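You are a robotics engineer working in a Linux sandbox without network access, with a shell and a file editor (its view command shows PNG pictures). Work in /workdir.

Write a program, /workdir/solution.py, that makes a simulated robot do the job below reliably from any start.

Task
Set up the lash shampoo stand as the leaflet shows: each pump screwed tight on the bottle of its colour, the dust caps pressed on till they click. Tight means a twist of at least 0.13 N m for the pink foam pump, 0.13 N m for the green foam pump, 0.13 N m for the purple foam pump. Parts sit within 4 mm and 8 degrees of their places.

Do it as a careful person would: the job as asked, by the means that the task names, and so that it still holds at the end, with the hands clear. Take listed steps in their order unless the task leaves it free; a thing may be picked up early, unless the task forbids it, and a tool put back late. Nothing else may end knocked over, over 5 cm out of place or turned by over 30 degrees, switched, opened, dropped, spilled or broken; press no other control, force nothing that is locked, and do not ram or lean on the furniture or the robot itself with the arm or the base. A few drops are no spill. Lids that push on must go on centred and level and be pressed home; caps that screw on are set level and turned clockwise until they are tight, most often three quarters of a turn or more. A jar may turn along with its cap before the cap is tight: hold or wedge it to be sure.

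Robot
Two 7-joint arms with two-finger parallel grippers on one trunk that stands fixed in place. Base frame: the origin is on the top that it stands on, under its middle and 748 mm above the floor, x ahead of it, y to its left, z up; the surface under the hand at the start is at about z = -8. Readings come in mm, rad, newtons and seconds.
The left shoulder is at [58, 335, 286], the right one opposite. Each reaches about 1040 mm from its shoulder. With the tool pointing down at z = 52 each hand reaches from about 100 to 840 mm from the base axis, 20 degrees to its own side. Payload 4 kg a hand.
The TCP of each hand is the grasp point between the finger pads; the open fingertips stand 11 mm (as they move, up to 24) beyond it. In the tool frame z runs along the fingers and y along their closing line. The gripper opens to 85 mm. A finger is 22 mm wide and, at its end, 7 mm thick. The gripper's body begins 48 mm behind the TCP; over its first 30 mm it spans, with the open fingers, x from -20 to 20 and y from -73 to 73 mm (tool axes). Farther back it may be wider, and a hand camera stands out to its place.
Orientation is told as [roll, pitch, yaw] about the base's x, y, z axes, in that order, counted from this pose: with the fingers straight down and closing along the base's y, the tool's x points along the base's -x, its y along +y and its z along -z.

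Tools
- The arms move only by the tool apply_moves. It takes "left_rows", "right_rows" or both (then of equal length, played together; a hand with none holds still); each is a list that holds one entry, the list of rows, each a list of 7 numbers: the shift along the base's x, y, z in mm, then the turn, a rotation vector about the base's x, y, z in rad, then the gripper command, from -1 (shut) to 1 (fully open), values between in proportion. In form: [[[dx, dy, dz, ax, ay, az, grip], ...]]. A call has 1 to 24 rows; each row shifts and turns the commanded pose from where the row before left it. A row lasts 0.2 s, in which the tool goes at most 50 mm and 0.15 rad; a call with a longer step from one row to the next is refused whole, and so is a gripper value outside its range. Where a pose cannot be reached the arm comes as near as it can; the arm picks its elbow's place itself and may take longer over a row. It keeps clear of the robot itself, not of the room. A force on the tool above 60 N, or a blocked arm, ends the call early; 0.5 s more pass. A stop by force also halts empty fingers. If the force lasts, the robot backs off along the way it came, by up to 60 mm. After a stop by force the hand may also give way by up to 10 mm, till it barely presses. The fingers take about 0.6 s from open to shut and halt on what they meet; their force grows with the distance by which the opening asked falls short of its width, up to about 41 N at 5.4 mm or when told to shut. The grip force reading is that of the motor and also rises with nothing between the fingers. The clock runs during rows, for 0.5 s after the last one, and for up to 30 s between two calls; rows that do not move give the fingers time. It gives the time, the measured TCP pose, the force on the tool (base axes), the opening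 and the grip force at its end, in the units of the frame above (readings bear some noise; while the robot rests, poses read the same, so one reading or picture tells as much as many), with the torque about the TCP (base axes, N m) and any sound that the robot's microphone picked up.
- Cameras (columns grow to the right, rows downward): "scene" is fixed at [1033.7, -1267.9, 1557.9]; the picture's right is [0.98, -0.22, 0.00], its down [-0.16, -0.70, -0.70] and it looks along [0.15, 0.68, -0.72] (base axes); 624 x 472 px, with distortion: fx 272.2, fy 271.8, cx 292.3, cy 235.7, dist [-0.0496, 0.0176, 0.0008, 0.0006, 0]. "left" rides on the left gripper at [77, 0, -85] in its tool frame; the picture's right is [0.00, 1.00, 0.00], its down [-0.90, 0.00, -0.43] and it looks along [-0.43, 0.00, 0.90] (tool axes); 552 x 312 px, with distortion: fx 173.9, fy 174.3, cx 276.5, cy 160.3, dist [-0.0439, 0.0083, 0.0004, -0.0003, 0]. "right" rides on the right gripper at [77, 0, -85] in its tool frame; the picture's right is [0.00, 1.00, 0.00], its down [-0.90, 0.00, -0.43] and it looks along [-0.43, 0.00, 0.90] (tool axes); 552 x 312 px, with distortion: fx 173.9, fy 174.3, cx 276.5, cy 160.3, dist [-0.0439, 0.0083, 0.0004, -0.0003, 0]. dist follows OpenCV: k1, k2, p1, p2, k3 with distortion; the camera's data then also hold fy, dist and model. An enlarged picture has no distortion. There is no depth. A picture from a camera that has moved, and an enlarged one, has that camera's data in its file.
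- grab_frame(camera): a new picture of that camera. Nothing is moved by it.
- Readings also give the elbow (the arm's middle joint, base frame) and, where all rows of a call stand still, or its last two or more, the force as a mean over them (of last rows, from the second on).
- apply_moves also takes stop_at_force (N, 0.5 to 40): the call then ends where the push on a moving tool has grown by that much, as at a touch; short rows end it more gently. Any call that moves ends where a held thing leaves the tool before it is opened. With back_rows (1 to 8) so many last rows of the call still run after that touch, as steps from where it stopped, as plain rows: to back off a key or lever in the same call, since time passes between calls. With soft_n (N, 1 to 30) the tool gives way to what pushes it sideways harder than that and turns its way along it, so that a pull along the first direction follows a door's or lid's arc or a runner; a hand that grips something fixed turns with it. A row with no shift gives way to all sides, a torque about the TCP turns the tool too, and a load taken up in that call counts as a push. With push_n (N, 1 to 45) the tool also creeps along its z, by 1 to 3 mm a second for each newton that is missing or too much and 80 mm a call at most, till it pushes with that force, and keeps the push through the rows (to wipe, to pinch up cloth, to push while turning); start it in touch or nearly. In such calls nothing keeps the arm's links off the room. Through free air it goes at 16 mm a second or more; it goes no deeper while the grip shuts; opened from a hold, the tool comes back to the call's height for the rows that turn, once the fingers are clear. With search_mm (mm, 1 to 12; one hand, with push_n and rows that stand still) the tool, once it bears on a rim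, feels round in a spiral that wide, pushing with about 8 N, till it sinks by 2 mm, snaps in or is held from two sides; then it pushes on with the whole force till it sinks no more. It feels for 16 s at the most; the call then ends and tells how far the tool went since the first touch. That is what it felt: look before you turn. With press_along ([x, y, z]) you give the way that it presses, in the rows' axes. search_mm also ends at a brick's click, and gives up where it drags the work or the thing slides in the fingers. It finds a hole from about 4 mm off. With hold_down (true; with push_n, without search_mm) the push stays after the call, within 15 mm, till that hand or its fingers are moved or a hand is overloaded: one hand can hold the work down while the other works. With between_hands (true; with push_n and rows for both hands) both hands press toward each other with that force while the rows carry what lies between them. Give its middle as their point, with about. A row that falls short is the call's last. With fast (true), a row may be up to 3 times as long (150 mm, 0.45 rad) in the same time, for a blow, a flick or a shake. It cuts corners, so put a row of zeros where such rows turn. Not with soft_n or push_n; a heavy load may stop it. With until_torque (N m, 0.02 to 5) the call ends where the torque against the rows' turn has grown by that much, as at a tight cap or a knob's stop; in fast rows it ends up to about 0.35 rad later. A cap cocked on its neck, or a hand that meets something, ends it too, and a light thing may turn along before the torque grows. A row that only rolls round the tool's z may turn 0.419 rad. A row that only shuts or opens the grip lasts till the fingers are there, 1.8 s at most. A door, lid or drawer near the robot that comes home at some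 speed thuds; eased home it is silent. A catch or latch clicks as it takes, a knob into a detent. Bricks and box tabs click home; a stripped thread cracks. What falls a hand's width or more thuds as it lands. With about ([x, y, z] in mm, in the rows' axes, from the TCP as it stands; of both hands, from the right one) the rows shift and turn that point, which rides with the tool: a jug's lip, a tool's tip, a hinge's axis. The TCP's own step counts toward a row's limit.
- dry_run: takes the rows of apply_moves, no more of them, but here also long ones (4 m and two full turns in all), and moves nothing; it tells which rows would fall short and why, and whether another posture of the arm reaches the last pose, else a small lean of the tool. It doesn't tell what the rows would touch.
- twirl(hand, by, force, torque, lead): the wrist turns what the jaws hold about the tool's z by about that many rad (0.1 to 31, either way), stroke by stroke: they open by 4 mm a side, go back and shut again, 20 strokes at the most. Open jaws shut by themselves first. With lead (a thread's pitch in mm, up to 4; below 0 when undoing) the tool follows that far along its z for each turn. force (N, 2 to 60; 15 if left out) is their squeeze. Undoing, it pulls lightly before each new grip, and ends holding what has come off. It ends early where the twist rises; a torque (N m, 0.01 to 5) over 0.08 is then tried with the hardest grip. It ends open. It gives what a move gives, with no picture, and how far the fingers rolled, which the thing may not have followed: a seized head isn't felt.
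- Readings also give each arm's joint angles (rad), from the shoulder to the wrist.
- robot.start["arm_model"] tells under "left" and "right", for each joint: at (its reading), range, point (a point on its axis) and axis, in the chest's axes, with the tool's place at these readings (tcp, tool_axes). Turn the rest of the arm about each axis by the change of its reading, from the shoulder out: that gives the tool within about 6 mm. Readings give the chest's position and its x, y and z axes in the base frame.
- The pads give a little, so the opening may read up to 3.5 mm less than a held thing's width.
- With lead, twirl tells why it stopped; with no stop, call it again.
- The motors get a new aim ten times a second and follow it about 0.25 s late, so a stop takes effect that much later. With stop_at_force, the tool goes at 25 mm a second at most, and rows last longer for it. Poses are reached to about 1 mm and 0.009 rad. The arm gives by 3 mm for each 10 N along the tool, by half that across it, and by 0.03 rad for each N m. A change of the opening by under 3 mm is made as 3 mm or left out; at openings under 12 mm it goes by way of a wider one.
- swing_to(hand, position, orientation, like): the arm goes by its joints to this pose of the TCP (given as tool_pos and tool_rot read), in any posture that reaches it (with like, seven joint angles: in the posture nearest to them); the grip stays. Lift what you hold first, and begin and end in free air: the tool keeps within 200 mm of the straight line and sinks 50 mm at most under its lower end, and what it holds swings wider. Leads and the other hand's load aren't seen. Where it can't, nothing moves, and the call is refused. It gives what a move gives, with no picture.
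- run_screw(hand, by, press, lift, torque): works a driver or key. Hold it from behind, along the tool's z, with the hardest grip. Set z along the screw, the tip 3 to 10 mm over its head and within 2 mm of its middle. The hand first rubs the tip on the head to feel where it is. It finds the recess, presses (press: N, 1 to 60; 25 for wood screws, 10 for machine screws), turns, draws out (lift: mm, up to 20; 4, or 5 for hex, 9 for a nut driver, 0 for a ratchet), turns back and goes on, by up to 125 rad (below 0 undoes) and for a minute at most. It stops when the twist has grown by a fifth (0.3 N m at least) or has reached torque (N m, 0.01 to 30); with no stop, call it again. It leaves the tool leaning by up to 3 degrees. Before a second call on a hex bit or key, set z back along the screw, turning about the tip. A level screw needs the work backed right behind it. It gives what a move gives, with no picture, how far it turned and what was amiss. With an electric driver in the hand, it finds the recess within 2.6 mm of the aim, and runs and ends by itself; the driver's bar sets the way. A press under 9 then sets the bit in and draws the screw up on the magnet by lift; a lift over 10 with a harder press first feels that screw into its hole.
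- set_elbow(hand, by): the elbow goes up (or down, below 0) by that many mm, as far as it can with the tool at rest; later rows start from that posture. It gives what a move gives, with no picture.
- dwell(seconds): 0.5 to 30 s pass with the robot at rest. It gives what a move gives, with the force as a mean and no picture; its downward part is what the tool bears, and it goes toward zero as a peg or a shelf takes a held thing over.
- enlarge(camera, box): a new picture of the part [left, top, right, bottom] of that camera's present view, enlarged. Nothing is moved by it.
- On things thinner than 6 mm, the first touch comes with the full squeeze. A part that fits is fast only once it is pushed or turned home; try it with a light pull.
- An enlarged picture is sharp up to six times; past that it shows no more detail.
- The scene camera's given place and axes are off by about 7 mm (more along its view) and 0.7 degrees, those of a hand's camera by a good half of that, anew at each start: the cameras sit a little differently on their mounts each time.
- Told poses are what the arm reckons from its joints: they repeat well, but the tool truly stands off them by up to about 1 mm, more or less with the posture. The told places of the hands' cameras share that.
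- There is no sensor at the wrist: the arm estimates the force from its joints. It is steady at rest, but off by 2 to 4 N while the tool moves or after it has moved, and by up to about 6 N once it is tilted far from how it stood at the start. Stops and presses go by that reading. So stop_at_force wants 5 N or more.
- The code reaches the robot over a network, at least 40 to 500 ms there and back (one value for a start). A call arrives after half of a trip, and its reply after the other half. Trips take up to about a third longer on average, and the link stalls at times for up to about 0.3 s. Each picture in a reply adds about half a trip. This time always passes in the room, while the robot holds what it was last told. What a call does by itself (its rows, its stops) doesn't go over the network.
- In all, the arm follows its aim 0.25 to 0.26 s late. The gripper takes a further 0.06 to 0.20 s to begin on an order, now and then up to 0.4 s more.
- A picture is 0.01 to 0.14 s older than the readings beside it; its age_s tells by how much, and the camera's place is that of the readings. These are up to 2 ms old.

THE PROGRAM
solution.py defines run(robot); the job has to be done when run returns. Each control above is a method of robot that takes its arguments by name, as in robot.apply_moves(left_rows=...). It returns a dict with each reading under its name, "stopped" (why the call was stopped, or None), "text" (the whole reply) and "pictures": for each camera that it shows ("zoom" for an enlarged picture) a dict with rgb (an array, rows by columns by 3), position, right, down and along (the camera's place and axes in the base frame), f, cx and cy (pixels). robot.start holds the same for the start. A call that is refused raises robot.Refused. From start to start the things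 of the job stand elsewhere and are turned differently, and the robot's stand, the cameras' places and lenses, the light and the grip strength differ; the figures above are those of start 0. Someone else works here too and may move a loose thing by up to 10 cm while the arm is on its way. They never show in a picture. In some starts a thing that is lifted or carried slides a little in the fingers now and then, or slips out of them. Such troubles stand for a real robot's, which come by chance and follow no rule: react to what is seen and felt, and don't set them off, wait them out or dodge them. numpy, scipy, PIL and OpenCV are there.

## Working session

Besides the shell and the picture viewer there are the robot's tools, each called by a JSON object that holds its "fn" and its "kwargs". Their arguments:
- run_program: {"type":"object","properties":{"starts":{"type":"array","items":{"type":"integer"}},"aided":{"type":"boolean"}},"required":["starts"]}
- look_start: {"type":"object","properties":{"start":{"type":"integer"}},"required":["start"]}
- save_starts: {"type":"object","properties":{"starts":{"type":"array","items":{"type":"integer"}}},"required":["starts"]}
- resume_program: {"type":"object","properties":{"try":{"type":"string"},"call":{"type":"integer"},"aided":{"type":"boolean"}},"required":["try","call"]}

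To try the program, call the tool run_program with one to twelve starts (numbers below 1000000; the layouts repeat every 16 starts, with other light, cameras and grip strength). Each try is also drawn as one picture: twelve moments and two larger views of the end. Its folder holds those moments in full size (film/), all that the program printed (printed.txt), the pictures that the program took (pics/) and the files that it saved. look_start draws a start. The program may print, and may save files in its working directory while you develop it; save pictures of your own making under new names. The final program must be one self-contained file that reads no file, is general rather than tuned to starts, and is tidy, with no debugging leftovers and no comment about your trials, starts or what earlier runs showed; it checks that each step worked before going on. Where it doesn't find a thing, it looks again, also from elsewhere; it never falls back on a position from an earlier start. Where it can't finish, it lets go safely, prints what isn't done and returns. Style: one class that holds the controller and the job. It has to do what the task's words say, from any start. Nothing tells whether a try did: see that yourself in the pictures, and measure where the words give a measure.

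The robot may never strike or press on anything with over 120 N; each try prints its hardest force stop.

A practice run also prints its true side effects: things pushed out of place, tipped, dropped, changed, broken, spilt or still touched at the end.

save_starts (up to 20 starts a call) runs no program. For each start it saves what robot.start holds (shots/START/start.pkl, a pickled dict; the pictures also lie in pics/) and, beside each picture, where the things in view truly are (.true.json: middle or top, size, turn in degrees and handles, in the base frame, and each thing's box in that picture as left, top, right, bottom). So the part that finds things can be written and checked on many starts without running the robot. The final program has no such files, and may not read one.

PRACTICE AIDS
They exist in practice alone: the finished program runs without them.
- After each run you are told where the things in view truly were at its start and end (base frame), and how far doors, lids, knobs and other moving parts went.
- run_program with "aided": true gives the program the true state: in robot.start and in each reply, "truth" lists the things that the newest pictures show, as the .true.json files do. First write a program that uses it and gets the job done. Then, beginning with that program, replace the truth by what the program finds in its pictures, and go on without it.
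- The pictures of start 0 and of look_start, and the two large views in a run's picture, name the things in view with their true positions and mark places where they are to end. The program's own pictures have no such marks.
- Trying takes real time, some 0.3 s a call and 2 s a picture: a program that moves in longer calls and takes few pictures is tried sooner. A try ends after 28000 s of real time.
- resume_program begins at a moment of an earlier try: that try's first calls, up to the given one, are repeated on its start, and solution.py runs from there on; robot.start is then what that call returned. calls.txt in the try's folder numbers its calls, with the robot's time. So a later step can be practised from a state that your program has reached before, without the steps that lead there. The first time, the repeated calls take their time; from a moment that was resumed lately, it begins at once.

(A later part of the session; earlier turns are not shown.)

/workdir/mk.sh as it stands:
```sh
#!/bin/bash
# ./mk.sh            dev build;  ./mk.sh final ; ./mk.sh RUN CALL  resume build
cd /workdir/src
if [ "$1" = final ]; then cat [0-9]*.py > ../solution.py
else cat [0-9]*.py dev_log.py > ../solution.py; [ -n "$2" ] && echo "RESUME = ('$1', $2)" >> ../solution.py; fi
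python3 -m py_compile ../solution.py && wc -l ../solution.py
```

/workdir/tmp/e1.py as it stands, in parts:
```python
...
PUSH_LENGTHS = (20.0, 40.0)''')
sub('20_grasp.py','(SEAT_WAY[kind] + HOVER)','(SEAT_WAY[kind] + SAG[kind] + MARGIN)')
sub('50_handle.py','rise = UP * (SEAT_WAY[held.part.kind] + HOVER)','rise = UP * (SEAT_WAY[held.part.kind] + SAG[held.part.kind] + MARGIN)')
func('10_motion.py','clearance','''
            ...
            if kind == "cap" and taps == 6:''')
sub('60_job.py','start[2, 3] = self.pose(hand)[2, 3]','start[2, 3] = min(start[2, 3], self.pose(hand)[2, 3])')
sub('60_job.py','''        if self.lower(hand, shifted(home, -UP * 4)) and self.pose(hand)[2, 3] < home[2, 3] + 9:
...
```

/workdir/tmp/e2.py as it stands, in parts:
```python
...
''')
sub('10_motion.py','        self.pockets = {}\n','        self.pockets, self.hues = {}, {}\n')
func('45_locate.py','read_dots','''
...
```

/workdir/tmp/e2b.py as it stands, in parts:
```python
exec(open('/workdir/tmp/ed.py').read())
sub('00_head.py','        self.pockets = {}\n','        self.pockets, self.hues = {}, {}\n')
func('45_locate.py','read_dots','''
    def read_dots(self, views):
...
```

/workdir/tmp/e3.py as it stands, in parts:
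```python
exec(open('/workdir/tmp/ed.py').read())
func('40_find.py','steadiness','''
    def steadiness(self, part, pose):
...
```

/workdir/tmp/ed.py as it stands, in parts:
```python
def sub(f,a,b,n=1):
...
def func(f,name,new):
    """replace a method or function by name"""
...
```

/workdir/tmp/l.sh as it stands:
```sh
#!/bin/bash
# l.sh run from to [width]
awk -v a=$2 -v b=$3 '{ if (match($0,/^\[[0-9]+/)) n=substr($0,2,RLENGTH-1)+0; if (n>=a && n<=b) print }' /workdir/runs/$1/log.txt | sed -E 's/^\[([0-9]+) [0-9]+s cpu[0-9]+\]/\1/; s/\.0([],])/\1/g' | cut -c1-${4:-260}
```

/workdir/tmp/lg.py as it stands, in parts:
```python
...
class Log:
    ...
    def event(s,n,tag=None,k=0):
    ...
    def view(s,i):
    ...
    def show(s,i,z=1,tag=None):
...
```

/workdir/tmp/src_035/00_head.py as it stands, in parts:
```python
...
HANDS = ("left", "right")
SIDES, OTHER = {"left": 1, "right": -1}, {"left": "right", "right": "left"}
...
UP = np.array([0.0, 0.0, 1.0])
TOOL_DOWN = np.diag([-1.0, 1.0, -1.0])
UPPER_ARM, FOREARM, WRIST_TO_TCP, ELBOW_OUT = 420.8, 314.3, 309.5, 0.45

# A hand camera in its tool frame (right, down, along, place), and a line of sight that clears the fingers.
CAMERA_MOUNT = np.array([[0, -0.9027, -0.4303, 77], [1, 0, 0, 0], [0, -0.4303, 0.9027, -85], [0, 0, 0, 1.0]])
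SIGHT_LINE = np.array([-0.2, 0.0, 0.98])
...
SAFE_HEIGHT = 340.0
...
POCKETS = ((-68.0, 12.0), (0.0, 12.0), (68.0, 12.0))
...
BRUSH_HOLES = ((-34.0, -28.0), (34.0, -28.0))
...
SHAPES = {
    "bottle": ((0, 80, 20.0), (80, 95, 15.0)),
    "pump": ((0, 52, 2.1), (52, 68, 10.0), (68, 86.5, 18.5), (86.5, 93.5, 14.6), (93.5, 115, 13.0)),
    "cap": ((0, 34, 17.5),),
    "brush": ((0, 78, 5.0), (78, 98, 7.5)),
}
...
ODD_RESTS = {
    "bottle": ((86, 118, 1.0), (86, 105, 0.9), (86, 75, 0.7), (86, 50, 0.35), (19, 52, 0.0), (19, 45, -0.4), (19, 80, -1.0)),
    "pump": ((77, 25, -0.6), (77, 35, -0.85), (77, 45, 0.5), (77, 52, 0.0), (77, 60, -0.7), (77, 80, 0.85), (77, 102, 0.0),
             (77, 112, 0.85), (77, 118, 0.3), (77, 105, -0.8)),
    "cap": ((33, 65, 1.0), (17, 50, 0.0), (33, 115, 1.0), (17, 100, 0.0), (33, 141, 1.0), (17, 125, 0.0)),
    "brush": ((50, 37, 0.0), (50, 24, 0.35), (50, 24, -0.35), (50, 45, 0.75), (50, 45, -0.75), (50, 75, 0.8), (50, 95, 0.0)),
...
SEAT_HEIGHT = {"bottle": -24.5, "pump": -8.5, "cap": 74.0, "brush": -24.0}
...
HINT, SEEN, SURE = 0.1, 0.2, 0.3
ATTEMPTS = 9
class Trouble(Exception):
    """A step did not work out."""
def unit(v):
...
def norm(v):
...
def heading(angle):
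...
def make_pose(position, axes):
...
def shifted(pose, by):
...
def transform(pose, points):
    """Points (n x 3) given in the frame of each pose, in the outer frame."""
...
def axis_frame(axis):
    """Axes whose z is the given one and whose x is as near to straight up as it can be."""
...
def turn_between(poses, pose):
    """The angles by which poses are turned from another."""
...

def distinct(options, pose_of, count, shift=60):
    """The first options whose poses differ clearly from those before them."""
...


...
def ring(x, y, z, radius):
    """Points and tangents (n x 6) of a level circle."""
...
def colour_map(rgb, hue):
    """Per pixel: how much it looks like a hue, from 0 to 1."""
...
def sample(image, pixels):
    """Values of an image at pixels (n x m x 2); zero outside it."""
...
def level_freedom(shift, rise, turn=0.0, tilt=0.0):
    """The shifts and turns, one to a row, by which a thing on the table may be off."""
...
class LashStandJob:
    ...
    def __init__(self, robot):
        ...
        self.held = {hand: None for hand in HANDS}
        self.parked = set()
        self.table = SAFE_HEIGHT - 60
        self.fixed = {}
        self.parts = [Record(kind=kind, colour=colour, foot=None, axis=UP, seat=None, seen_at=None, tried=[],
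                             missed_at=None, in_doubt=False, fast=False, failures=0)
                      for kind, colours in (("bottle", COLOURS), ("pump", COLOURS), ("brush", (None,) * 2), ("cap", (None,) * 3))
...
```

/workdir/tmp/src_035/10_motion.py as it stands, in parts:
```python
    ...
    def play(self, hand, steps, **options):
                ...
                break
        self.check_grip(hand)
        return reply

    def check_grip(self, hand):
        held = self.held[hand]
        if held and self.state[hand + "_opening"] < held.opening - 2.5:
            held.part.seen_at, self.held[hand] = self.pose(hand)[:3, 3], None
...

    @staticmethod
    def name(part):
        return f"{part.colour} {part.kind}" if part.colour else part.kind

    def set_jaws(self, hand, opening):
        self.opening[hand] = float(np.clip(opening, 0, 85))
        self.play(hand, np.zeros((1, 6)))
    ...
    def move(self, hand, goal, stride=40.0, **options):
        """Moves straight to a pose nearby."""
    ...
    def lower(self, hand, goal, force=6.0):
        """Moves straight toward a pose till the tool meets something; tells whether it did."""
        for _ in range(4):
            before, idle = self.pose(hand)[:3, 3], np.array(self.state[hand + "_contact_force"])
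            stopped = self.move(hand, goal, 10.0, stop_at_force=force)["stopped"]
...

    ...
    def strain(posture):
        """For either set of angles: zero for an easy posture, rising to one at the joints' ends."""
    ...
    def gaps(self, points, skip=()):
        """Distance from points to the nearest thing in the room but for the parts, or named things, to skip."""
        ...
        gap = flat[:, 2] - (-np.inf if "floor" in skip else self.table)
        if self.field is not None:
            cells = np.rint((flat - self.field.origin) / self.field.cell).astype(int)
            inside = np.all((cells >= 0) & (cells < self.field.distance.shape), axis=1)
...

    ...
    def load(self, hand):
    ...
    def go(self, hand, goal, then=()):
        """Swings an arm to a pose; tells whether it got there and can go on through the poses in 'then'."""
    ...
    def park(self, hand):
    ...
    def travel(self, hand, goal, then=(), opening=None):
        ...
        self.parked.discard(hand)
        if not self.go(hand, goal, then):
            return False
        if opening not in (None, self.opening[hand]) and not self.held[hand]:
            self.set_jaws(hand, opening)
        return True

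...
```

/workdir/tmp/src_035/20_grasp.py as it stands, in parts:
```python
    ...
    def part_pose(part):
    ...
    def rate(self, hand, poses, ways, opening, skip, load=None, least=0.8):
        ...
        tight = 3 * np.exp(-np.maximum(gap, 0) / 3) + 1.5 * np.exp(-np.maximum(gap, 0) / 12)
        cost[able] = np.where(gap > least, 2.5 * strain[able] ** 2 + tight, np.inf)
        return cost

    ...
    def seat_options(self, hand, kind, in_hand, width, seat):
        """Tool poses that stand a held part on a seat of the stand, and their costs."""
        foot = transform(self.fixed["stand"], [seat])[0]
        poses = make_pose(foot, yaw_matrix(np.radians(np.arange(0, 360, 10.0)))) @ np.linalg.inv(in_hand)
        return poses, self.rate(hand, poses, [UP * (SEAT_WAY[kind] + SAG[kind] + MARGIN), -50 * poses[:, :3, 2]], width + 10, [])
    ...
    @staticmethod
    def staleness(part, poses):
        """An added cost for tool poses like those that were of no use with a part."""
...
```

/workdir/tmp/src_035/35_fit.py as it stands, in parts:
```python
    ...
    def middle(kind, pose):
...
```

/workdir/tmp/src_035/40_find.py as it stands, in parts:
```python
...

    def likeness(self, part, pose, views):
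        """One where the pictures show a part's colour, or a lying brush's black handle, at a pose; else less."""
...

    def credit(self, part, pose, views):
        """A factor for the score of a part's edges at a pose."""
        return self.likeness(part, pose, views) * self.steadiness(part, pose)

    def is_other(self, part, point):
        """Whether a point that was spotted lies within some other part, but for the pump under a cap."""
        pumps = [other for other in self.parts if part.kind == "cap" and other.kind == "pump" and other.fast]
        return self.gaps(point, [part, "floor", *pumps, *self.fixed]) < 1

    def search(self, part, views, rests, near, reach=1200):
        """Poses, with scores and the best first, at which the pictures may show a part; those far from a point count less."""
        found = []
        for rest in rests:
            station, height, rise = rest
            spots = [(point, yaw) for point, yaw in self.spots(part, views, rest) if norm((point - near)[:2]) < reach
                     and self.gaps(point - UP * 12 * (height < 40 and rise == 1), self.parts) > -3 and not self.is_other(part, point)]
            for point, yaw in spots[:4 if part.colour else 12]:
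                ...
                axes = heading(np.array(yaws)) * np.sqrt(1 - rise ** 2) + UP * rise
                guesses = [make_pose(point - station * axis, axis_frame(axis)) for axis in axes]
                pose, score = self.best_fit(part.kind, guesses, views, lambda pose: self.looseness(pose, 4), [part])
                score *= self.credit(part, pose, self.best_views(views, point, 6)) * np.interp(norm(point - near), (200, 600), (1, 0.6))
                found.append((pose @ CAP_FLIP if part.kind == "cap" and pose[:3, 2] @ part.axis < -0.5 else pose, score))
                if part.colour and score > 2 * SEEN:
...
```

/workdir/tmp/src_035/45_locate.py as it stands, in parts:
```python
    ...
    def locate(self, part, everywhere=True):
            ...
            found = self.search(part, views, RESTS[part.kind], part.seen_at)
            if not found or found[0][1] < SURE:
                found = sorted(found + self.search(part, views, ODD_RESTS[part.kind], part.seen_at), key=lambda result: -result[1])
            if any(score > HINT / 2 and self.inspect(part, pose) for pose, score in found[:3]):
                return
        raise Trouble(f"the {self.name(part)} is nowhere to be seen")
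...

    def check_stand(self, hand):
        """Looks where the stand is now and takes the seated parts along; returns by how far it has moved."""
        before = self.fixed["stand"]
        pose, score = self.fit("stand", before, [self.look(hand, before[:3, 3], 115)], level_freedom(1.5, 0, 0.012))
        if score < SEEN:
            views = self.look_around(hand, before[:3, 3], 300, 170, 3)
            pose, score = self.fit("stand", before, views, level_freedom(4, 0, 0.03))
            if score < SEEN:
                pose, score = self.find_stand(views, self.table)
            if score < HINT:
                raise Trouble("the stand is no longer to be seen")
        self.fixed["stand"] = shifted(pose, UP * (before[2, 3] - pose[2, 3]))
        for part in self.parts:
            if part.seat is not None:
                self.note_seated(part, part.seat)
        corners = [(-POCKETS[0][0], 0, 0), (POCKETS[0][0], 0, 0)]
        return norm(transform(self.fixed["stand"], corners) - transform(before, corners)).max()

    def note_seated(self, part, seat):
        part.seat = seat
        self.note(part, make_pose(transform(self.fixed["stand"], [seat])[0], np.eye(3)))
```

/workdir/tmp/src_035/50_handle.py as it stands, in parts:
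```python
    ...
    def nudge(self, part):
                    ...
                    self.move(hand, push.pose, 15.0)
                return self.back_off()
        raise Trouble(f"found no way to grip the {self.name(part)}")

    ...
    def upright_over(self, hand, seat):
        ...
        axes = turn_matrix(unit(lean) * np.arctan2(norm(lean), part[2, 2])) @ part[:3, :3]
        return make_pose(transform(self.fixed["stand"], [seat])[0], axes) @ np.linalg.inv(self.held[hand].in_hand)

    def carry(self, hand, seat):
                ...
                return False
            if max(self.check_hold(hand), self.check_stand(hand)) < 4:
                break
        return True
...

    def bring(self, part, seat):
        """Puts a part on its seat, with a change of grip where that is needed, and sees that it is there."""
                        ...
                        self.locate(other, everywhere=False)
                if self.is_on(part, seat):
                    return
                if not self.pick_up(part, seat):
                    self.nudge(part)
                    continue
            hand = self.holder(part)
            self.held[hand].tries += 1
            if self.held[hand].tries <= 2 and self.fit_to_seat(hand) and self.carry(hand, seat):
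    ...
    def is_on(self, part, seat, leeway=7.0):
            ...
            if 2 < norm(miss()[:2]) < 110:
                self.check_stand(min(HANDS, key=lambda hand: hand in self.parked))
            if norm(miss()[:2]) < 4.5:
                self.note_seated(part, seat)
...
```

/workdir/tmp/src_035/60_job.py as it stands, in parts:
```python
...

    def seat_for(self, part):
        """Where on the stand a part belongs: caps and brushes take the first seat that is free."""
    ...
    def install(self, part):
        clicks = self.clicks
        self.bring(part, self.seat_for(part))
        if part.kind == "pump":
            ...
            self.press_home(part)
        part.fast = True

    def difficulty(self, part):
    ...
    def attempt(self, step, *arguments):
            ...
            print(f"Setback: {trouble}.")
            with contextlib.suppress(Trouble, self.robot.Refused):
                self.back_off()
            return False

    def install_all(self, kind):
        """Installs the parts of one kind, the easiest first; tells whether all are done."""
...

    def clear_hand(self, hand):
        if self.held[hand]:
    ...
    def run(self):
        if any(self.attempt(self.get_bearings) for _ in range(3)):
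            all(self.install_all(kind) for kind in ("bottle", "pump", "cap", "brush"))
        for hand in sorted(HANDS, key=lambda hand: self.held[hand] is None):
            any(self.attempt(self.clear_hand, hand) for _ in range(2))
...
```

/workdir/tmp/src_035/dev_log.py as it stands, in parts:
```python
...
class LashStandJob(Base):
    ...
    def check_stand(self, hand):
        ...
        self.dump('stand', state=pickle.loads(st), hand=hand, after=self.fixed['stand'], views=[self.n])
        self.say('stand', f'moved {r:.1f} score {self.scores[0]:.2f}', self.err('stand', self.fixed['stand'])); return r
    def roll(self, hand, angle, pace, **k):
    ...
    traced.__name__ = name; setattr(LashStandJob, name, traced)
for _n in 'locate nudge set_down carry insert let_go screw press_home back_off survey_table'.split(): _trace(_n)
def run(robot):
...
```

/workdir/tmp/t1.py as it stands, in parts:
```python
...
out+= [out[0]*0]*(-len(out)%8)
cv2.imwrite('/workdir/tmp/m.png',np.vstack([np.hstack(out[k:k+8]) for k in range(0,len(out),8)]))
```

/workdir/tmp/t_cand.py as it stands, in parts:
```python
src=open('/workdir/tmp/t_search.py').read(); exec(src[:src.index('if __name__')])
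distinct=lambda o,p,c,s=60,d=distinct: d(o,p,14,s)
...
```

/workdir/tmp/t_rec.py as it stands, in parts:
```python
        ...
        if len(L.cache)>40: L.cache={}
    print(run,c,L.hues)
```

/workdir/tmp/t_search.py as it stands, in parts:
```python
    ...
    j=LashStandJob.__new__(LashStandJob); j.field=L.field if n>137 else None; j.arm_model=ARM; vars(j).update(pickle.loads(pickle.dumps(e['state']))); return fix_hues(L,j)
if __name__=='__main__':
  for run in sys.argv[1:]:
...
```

```bash
cd /workdir; cat > tmp/e4.py <<'EOF'
exec(open('/workdir/tmp/ed.py').read())
# C: body and dead ends
sub('00_head.py','''UPPER_ARM, FOREARM, WRIST_TO_TCP, ELBOW_OUT = 420.8, 314.3, 309.5, 0.45
''','''UPPER_ARM, FOREARM, WRIST_TO_TCP, ELBOW_OUT = 420.8, 314.3, 309.5, 0.45
# The robot's mast and the bases of its arms as upright cylinders: x, y, top, radius.
BODY = ((0.0, 0.0, 700.0, 65.0), (60.0, 330.0, 380.0, 75.0), (60.0, -330.0, 380.0, 75.0))
''')
sub('00_head.py','''        self.parked = set()
''','''        self.parked = set()
        self.dead_ends = {hand: [] for hand in HANDS}
''')
sub('00_head.py','''        self.fixed = {}
        self.parts''','''        self.fixed = {}
        self.stand_in_doubt = False
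        self.parts''')
sub('00_head.py','''def distinct(''','''def nearness(poses, others, turn, shift):
    """For each pose, how many of the others lie within about this turn and shift of it."""
    return sum(np.exp(-(turn_between(poses, other) / turn) ** 2 - (norm(poses[:, :3, 3] - other[:3, 3]) / shift) ** 2) for other in others)


def distinct(''')
func('20_grasp.py','staleness','''
    @staticmethod
    def staleness(part, poses):
        """An added cost for tool poses like those that were of no use with a part."""
        return 4 * nearness(poses, part.tried, 0.35, 25)
''')
sub('20_grasp.py','''        cost[able] = np.where(gap > least, 2.5 * strain[able] ** 2 + tight, np.inf)
''','''        refused = 3 * nearness(poses[able], self.dead_ends[hand], 0.4, 130)
        cost[able] = np.where(gap > least, 2.5 * strain[able] ** 2 + tight + refused, np.inf)
''')
sub('10_motion.py','''        if self.field is not None:
            cells''','''        for x, y, top, radius in BODY:
            gap = np.minimum(gap, np.maximum(np.hypot(flat[:, 0] - x, flat[:, 1] - y) - radius, flat[:, 2] - top))
        if self.field is not None:
            cells''')
sub('10_motion.py','''        if not self.go(hand, goal, then):
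            return False
''','''        if not self.go(hand, goal, then):
            self.dead_ends[hand].append(goal)
            return False
''')
# D
sub('10_motion.py','''        self.check_grip(hand)
        return reply

    def check_grip''','''        self.check_grip(hand)
        if re.search("blocked|passed its limit", reply["stopped"] or ""):
            raise Trouble(f"the {hand} arm met something: {reply['stopped']}")
        return reply

    def check_grip''')
func('45_locate.py','check_stand','''
    def check_stand(self, hand):
        """Looks at the stand from where a hand is; returns by how far it is seen to have moved."""
        before = self.fixed["stand"]
        pose, score = self.fit("stand", before, [self.look(hand, before[:3, 3], 115)], level_freedom(1.5, 0, 0.012))
        self.stand_in_doubt = score < SEEN
        return 0.0 if self.stand_in_doubt else self.note_stand(pose)

    def seek_stand(self, hand):
        """Looks for the stand from several sides if it was not recognised at the last look."""
        if self.stand_in_doubt:
            views = self.look_around(hand, self.fixed["stand"][:3, 3], 300, 170, 3)
            pose, score = self.fit("stand", self.fixed["stand"], views, level_freedom(4, 0, 0.03))
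            if score < SEEN:
                pose, score = max((pose, score), self.find_stand(views, self.table), key=lambda result: result[1])
            if score < HINT:
                raise Trouble("the stand is no longer to be seen")
            self.stand_in_doubt = False
            self.note_stand(pose)

    def note_stand(self, pose):
        """Notes where the stand now is, with all that sits on it; returns by how far it has moved."""
        before = self.fixed["stand"]
        self.fixed["stand"] = shifted(pose, UP * (before[2, 3] - pose[2, 3]))
        for part in self.parts:
            if part.seat is not None:
                self.note_seated(part, part.seat)
        corners = [(-POCKETS[0][0], 0, 0), (POCKETS[0][0], 0, 0)]
        return norm(transform(self.fixed["stand"], corners) - transform(before, corners)).max()

    def seat_pose(self, seat):
        return make_pose(transform(self.fixed["stand"], [seat])[0], np.eye(3))

    def free_seats(self, part):
        """The seats on the stand that take a part of this kind and that no other one is known to have."""
        taken = [tuple(other.seat[:2]) for other in self.parts if other is not part and other.kind == part.kind and other.seat is not None]
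        return [np.array([*place, SEAT_HEIGHT[part.kind]]) for place in (BRUSH_HOLES if part.kind == "brush" else POCKETS)
                if place not in taken]

    def seat_for(self, part):
        """Where on the stand a part belongs: caps and brushes take the free seat that they are at, else the first."""
        seats = [seat for seat in self.free_seats(part) if not part.colour or tuple(seat[:2]) == self.pockets[part.colour]]
        return max(seats, key=lambda seat: part.foot is not None and norm(self.seat_pose(seat)[:3, 3] - part.foot) < 25)
''')
sub('45_locate.py','''        self.note(part, make_pose(transform(self.fixed["stand"], [seat])[0], np.eye(3)))''','''        self.note(part, self.seat_pose(seat))''')
func('60_job.py','seat_for','')
sub('20_grasp.py','''        foot = transform(self.fixed["stand"], [seat])[0]
        poses = make_pose(foot, yaw_matrix''','''        poses = make_pose(self.seat_pose(seat)[:3, 3], yaw_matrix''')
sub('50_handle.py','make_pose(transform(self.fixed["stand"], [seat])[0], axes)','make_pose(self.seat_pose(seat)[:3, 3], axes)')
sub('50_handle.py','''        for _ in range(4):
            poses, costs = self.seat_options''','''        for tries in range(4):
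            self.seek_stand(hand)
            poses, costs = self.seat_options''')
sub('50_handle.py','''self.check_stand(hand)) < 4:
''','''self.check_stand(hand)) < 4 and (tries or not self.stand_in_doubt):
''')
sub('50_handle.py','''                self.check_stand(min(HANDS, key=lambda hand: hand in self.parked))
''','''                hand = min(HANDS, key=lambda hand: hand in self.parked)
                self.check_stand(hand)
                self.seek_stand(hand)
''')
func('50_handle.py','back_off','''
    def withdraw(self, hand):
        """Takes a hand out from among the things by the freer way, or by the other one where that is barred."""
        held = self.held[hand]
        if not held and self.state[hand + "_opening"] > self.opening[hand] + 2:
            self.set_jaws(hand, self.state[hand + "_opening"] + 9)
        pose = self.pose(hand)
        ways = [UP * 100, UP * 50] if held else [-65 * pose[:3, 2], UP * 65]
        costs = [self.rate(hand, shifted(pose, way / 2)[None], [way / 2], self.opening[hand], [], self.load(hand), -50)[0] for way in ways]
        for k in np.argsort(np.add(costs, (0, 2))):
            with contextlib.suppress(Trouble):
                return self.move(hand, shifted(pose, ways[k]), 20.0)

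    def back_off(self):
        """Takes both hands out from among the things, the upper one first."""
        for hand in sorted(HANDS, key=lambda hand: -self.pose(hand)[2, 3]):
            with contextlib.suppress(Trouble, self.robot.Refused):
                height = self.pose(hand)[2, 3]
                if height < SAFE_HEIGHT - 40:
                    self.withdraw(hand)
                if not self.parked and not self.held[hand] and self.pose(OTHER[hand])[2, 3] < height and self.fixed:
                    self.park(hand)
''')
sub('60_job.py','''            with contextlib.suppress(Trouble, self.robot.Refused):
                self.back_off()
''','''            self.back_off()
''')
sub('50_handle.py','''    def bring(self, part, seat):''','''    def bring(self, part):''')
sub('50_handle.py','''                if self.is_on(part, seat):
                    return
                if not self.pick_up(part, seat):
                    self.nudge(part)
                    continue
            hand = self.holder(part)
''','''                if self.is_on(part, self.seat_for(part)):
                    return
                if not self.pick_up(part, self.seat_for(part)):
                    self.nudge(part)
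                    continue
            hand, seat = self.holder(part), self.seat_for(part)
''')
sub('60_job.py','self.bring(part, self.seat_for(part))','self.bring(part)')
sub('60_job.py','''        part.fast = True
''','''        part.fast, self.dead_ends = True, {hand: [] for hand in HANDS}
''')
# A, B
func('40_find.py','likeness','''
    def fullness(self, part, pose, view):
        """How well a picture shows a part's edges in the direction in which it does so least."""
        edges = self.visible_edges(view, part.kind, pose, [part])
        if len(edges) <= 5:
            return None
        table = self.probe(view, edges, np.linspace(-4, 4, 81))[0]
        ways = unit(self.project(view, edges[:, :3] + edges[:, 3:]) - self.project(view, edges[:, :3]))
        weights = (ways @ heading(np.radians(np.arange(0, 180, 30)))[:, :2].T) ** 4
        return ((table[:, 38:43].mean(1) - table.mean(1)) @ weights / (weights.sum(0) + 2)).min()

    def likeness(self, part, pose, views):
        """About one where the pictures show a part's colour, a lying brush's black handle or a cap's whole outline; else less."""
        def pixels(points):
            return [sample(cv2.blur(view.rgb, (3, 3)), self.project(view, transform(pose, points)[None]))[0] for view in views]

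        if part.colour:
            collar = np.vstack([ring(0, 0, station, 12)[:, :3] for station in ((73, 82) if part.kind == "pump" else (19, 73, 86))])
            return min(0.3 + 4 * max((colour_map(rgb, self.hues[part.colour]).mean() for rgb in pixels(collar)), default=0), 1.0)
        if part.kind == "cap":
            shown = [fullness for view in views if (fullness := self.fullness(part, pose, view)) is not None]
            return np.clip(np.mean(shown or 0) / 0.11, 0.3, 1.25)
        if pose[2, 2] < 0.9:
            shades = zip(pixels(np.outer(range(15, 55, 5), UP)), pixels(np.outer(range(62, 95, 4), UP)))
            return np.clip(max(((np.median(tip) + 10) / (np.median(handle) + 10) for handle, tip in shades), default=0) - 0.8, 0.3, 1.0)
        return 1.0
''')
func('40_find.py','credit','''
    def credit(self, part, pose, views):
        """A factor for the score of a part's edges at a pose."""
        if not part.colour and self.is_other(part, self.middle(part.kind, pose)):
            return 0.0
        return self.likeness(part, pose, views) * self.steadiness(part, pose)
''')
func('40_find.py','is_other','''
    def is_other(self, part, point):
        """Whether a point lies within some other part, but for a pump's head under a cap."""
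        pumps = [other for other in self.parts if part.kind == "cap" and other.kind == "pump" and other.fast
                 and point[2] > other.foot[2] + SHAPES["pump"][-1][0] + 4]
        return self.gaps(point, [part, "floor", *pumps, *self.fixed]) < 1

    def weigh(self, part, guesses, views):
        """The pose that guesses at one place lead to, and how well the pictures show a part there."""
        pose, score = self.best_fit(part.kind, guesses, views, lambda pose: self.looseness(pose, 4), [part])
        return pose, score * self.credit(part, pose, self.best_views(views, self.middle(part.kind, pose), 6))
''')
sub('40_find.py','''                guesses = [make_pose(point - station * axis, axis_frame(axis)) for axis in axes]
                pose, score = self.best_fit(part.kind, guesses, views, lambda pose: self.looseness(pose, 4), [part])
                score *= self.credit(part, pose, self.best_views(views, point, 6)) * np.interp(norm(point - near), (200, 600), (1, 0.6))
''','''                pose, score = self.weigh(part, [make_pose(point - station * axis, axis_frame(axis)) for axis in axes], views)
                score *= np.interp(norm(point - near), (200, 600), (1, 0.6))
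''')
sub('45_locate.py','''            if not found or found[0][1] < SURE:
                found = sorted(found + self.search(part, views, ODD_RESTS[part.kind], part.seen_at), key=lambda result: -result[1])
            if any(score > HINT / 2 and self.inspect(part, pose) for pose, score in found[:3]):
''','''            found += [self.weigh(part, [self.seat_pose(seat)], views) for seat in self.free_seats(part)]
            if max(score for _, score in found) < SURE:
                found += [(pose, 0.8 * score) for pose, score in self.search(part, views, ODD_RESTS[part.kind], part.seen_at)]
            if any(score > HINT / 2 and self.inspect(part, pose) for pose, score in sorted(found, key=lambda result: -result[1])[:4]):
''')
# E, F
func('60_job.py','clear_hand','''
    def review(self):
        """Looks the finished stand over; a cap or brush that is not seen in its place is still to do."""
        views = self.close_views(self.fixed["stand"][:3, 3] + 70 * UP, 240, 115, 3)
        for part in self.parts:
            if not part.colour:
                part.fast = self.recognise(part, self.part_pose(part), views, 2.0) > SEEN and self.is_on(part, part.seat)

    def clear_hand(self, hand):
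        """Sets down what a hand still holds, right under it if no better place can be reached, and parks it."""
        if self.held[hand]:
            self.attempt(self.set_down, hand, self.seat_for(self.held[hand].part))
        if self.held[hand]:
            self.lower(hand, shifted(self.pose(hand), UP * (self.table - self.pose(hand)[2, 3])))
            self.let_go(hand)
        self.park(hand)
''')
func('60_job.py','install_all','''
    def install_all(self):
        """Installs the parts kind by kind, the easiest of each first; tells whether all are done."""
        for kind in ("bottle", "pump", "cap", "brush"):
            while pending := [part for part in self.parts if part.kind == kind and not part.fast]:
                part = min(pending, key=self.difficulty) if len(pending) > 1 else pending[0]
                part.failures += not self.attempt(self.install, part)
                if part.failures >= ATTEMPTS:
                    return False
        return True
''')
sub('60_job.py','''        if any(self.attempt(self.get_bearings) for _ in range(3)):
            all(self.install_all(kind) for kind in ("bottle", "pump", "cap", "brush"))
''','''        if any(self.attempt(self.get_bearings) for _ in range(3)) and self.install_all():
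            self.attempt(self.review)
            self.install_all()
''')
sub('dev_log.py',"back_off survey_table'","back_off survey_table review'")
sub('dev_log.py',"""score {self.scores[0]:.2f}', self.err""","""score {self.scores[0]:.2f}' + ' DOUBT' * int(self.stand_in_doubt), self.err""")
EOF
python3 tmp/e4.py && ./mk.sh; sed -n 1,12p tmp/data.py; grep -n "THREAD_TRAVEL" src/*.py | head; sed -i 's/print(run,c,L.hues)/print(run,c)/' tmp/t_rec.py; ls runs | tail -20
```

```text
2041 ../solution.py
import sys,json,pickle,time,glob,os
sys.path.insert(0,'/workdir')
FILES=[f for f in sorted(os.listdir('/workdir/src')) if f[0].isdigit()]
open('/workdir/tmp/built.py','w').write(''.join(open('/workdir/src/'+f).read() for f in FILES))
exec(compile(open('/workdir/tmp/built.py').read(),'/workdir/tmp/built.py','exec'))
exec('class LashStandJob(LashStandJob):\n'+open('/workdir/src/dev_truth.py').read())
from mont import mont
np.set_printoptions(precision=2,suppress=True,linewidth=200)
def load(path):
    D=pickle.load(open(path if path.endswith('.pkl') else f'/workdir/runs/{path}/data.pkl','rb'))
    for v in D['wide']+D['close']+D['stand']+[v for p in D['parts'] for v in p[3]]: v.rgb=cv2.imdecode(v.rgb,1); job(D).prepare(v)
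    return D
src/00_head.py:114:THREAD_TRAVEL, THREAD_TURNS, COLLAR_TOP, SHOULDER_WIDTH = 4.5, 1.5, 86.5, 29.2
src/60_job.py:10:        turns, found = self.poses_over(pump, COLLAR_TOP + fingertip(SHOULDER_WIDTH) - THREAD_TRAVEL), []
src/60_job.py:69:        hand, start, stroke = team.hand, shifted(team.arc[0], UP * (THREAD_TRAVEL + 1)), np.radians(10) * (len(team.arc) - 1)
src/60_job.py:98:        seat = np.r_[pump.seat[:2], SEAT_HEIGHT["pump"] - THREAD_TRAVEL]
032_start50
033_start50
034_start65
034_start66
034_start67
034_start68
034_start69
034_start71
034_start72
034_start73
034_start79
035_start80
035_start81
035_start82
035_start84
035_start86
035_start88
035_start90
035_start92
035_start94
```

```bash
cd /workdir; cat > tmp/t_rec.py <<'EOF'
src=open('/workdir/tmp/t_search.py').read(); exec(src[:src.index('if __name__')])
for run in sys.argv[1:]:
    L=Log(run); c=0
    for tag,n,e in L.ev:
        if tag!='recognise': continue
        if os.environ.get('KIND') and e['state']['parts'][e['part']].kind not in os.environ['KIND']: continue
        j=job_of(L,n,e); part=j.parts[e['part']]
        views=[L.view(i) for i in e['views']]; got=[]
        cr=j.credit; j.credit=lambda part,pose,views: got.append((pose,j.likeness(part,pose,views),j.steadiness(part,pose))) or cr(part,pose,views)
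        s=j.recognise(part,e['pose'],views,e['size']); pose,l,st=got[0]; err=judge(part,pose,truth(L,e['views'],part)); c+=1
        if (err<8 and (l*st<0.9 or s<0.27)) or (err>8 and s>0.15): print(run,n,j.name(part),e['size'],f's {s:.2f} like {l:.2f} steady {st:.2f} err {err:.0f} z {pose[2,2]:.2f} h {pose[2,3]-j.table:.0f} seat {part.seat is not None}',flush=True)
        if len(L.cache)>40: L.cache={}
    print(run,c)
EOF
(KIND=cap,brush python3 tmp/t_rec.py 035_start84 035_start88 034_start65 034_start66 034_start67 > tmp/o1.txt 2>&1 &  KIND=cap,brush python3 tmp/t_rec.py 035_start90 035_start92 035_start81 034_start68 034_start69 > tmp/o2.txt 2>&1; wait); cat tmp/o1.txt tmp/o2.txt | cut -c1-150 | tail -90
```

```text
035_start84 1049 cap 4.0 s 0.00 like 1.25 steady 1.00 err 3 z 1.00 h 107 seat False
035_start84 5
035_start88 1058 cap 4.0 s 0.00 like 1.25 steady 1.00 err 1 z 1.00 h 1 seat False
035_start88 1101 cap 4.0 s 0.00 like 1.25 steady 1.00 err 1 z 1.00 h 0 seat False
035_start88 1201 cap 4.0 s 0.00 like 1.25 steady 1.00 err 1 z 1.00 h 106 seat False
035_start88 1252 cap 4.0 s 0.18 like 0.63 steady 0.82 err 240 z 0.15 h 18 seat False
035_start88 24
034_start65 15
034_start66 18
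034_start67 14
035_start90 14
035_start92 1877 cap 4.0 s 0.00 like 1.25 steady 1.00 err 0 z 1.00 h 106 seat False
035_start92 2023 cap 4.0 s 0.23 like 1.06 steady 1.00 err 1 z 0.02 h 23 seat False
035_start92 2205 brush 4.0 s 0.22 like 1.00 steady 1.00 err 6 z 0.11 h 7 seat False
035_start92 2205 brush 2.0 s 0.26 like 1.00 steady 1.00 err 7 z 0.05 h 3 seat False
035_start92 2227 brush 4.0 s 0.25 like 1.00 steady 1.00 err 3 z 0.02 h 8 seat False
035_start92 2264 brush 2.0 s 0.26 like 1.00 steady 1.00 err 5 z 0.02 h 7 seat False
035_start92 2301 brush 4.0 s 0.26 like 1.00 steady 1.00 err 7 z -0.09 h 19 seat False
035_start92 2318 brush 4.0 s 0.27 like 1.00 steady 1.00 err 7 z -0.11 h 21 seat False
035_start92 2348 brush 4.0 s 0.16 like 1.00 steady 1.00 err 14 z -0.06 h 9 seat False
035_start92 2348 brush 2.0 s 0.22 like 1.00 steady 1.00 err 5 z -0.06 h 17 seat False
035_start92 2358 brush 4.0 s 0.21 like 1.00 steady 1.00 err 3 z -0.08 h 19 seat False
035_start92 31
035_start81 1295 brush 4.0 s 0.23 like 1.00 steady 1.00 err 4 z 0.02 h 13 seat False
035_start81 28
034_start68 16
034_start69 17
```

```bash
cd /workdir; tmp/l.sh 035_start88 1010 1110 230 | grep -v "^[0-9]* *!" | head -50; cat > tmp/t3.py <<'EOF'
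src=open('/workdir/tmp/t_search.py').read(); exec(src[:src.index('if __name__')])
L=Log('035_start88')
for n in (1058,1101):
    e=L.event(n,'recognise'); j=job_of(L,n,e); part=j.parts[e['part']]; m=j.middle('cap',e['pose'])
    print(e['part'],m,[(p.kind,p.seen_at) for p in j.parts if p.foot is not None and norm(p.seen_at-m)<60], j.gaps(m,[*j.parts,'floor',*j.fixed]))
cv2.imwrite('/workdir/tmp/m.png',np.vstack([L.show(i) for i in e['views']]))
EOF
python3 tmp/t3.py
```

```text
1012  twist {'push_n': 15.0} [0.07, 0.39, 0.71, 0.76, 0.58, 0.73, 0.57] 0.67
1014  back_off
1020  locate purple pump
1026   recognise purple pump 4.0 [1024, 1026] True 0.37 col 1.00 std 1.00 [406.8  85.   80.5] moved [ 0.3  0.8 -0.2] err [ 0.8 -0.   0. ] tilt 0/0 yaw 10.0
1026 == install cap
1026 locate cap
1030  recognise cap 4.0 [1028, 1030] True 0.30 col 1.00 std 1.00 [623.5  24.7  10. ] moved [ 1.6  0.  -2.9] err [ 1.9  0.9 -2.4] tilt 7/0 yaw 139.0
1030 grasp left st21 sl12 side1 d10 c3.2 [-2.4 -1.7 44.9]
1034 confirm 0.16 moved [0.3 0.2 0.2] err [ 2.2  1.1 -2.2] tilt 7/0 yaw 139.0
Setback: the cap is no longer where it was.
1034 back_off
1035 == install cap
1035 locate cap
1040  recognise cap 4.0 [1038, 1040] True 0.42 col 1.00 std 1.00 [736.7 170.7  17.3] moved [ 0.3  0.4 -0.7] err [ 0.7 -0.3 -1.1] tilt 0/0 yaw -17.0
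1040  recognise cap 2.0 [1038, 1040] False 0.02 col 1.00 std 1.00 [620.2 125.8  18. ] moved [-3.6  0.4 -0.2] err [ -1.8 101.8   5.6] tilt 0/0 yaw 139.0
1040 locate cap
1044  recognise cap 4.0 [1042, 1044] False 0.03 col 1.00 std 1.00 [623.6 113.8  14.1] moved [ -0.2 -11.6  -4. ] err [ 1.6 89.8  1.7] tilt 0/0 yaw 139.0
1044  search cap 2 [(0.11, [570, 158, 9], -0.0), (0.1, [649, 94, 9], 0.0), (0.09, [618, 121, 12], 0.0), (0.07, [593, 94, 9], -0.0)] TRUE [([652, 343, 15], 89), ([622, 24, 9], 0), ([736, 171, 15], 0)]
1044  recognise cap 2.0 [1042, 1044] False 0.11 col 1.00 std 1.00 [569.7 159.1   8.6] moved [-0.7  0.7 -0.4] err [-54.9 137.2  -0. ] tilt 97/0 yaw 139.0
1054  search cap 4 [(0.42, [622, 24, 12], 1.0), (0.16, [650, -67, 6], -0.2), (0.15, [366, 46, 14], -0.3), (0.14, [506, 218, 9], 0.1)] TRUE [([652, 343, 15], 89), ([622, 24, 9], 0), ([736, 171, 15], 0)]
1058  recognise cap 4.0 [1056, 1058] True 0.35 col 1.00 std 1.00 [622.4  23.6  12.9] moved [ 0.2 -0.1  1. ] err [ 0.3 -0.4  0.5] tilt 2/0 yaw 139.0
1058 grasp left st21 sl12 side1 d10 c3.0 [ 0.  0. 45.]
1062 confirm 0.33 moved [-0.3 -0.1  0.1] err [ 0.4 -0.4 -1. ] tilt 0/0 yaw -17.0
1066 jaws 30.5 34.0 32.0
1068 hold slid 0.7 scores 0.13 0.15 w 34.0 err [-0.1 -0.7 -0.2] tilt 0/1 yaw -17.0
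1068 carry left
1072  hold slid 0.7 scores 0.17 0.19 w 34.0 err [-0.4 -0.5 -0.4] tilt 1/0 yaw -27.0
1073  stand moved 1.0 score 0.48 err [-0.7  0.  -0.3] tilt 0/0 yaw 104.0
1073 insert left
1077 let_go left
1080 locate cap
1085  recognise cap 4.0 [1083, 1085] True 0.31 col 1.00 std 1.00 [440.  -47.4 119. ] moved [-0.2  0.3 -0.2] err [-0.   0.6 -0.4] tilt 0/0 yaw -27.0
1085 press_home cap
1088  stand moved 0.3 score 0.47 err [-0.4  0.  -0.3] tilt 0/0 yaw 104.0
1096 == install cap
1096 locate cap
1101  recognise cap 4.0 [1099, 1101] True 0.29 col 1.00 std 1.00 [621.3  24.4  12.5] moved [-1.1  0.8 -0.3] err [-0.7  0.4  0.1] tilt 0/0 yaw 139.0
1101 grasp left st21 sl0 side1 d10 c3.6 [ 0.  0. 45.]
1105 confirm 0.29 moved [ 0.3 -0.7 -0.2] err [-0.4 -0.3 -0.1] tilt 0/0 yaw 139.0
10 [622.21  23.77  11.85] [('cap', array([623.52,  24.68,   9.99]))] 127.0
10 [622.38  23.64  12.86] [('cap', array([623.52,  24.68,   9.99])), ('cap', array([622.38,  23.64,  12.86]))] 127.0
```

View /workdir/tmp/m.png

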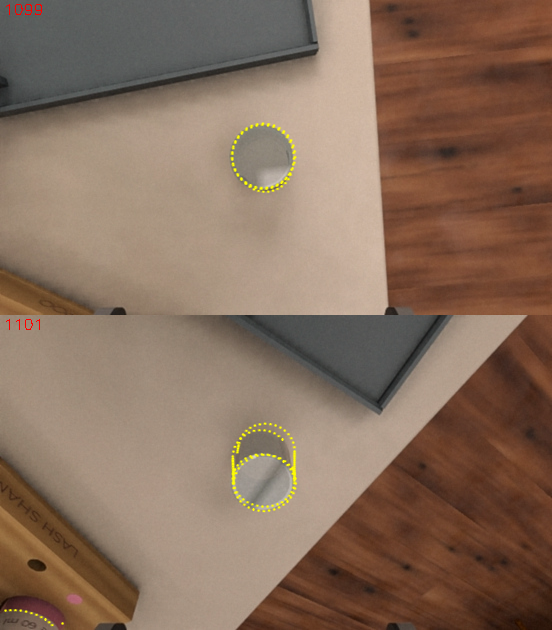

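```bash
cd /workdir; ./mk.sh final
```

```text
1898 ../solution.py
```

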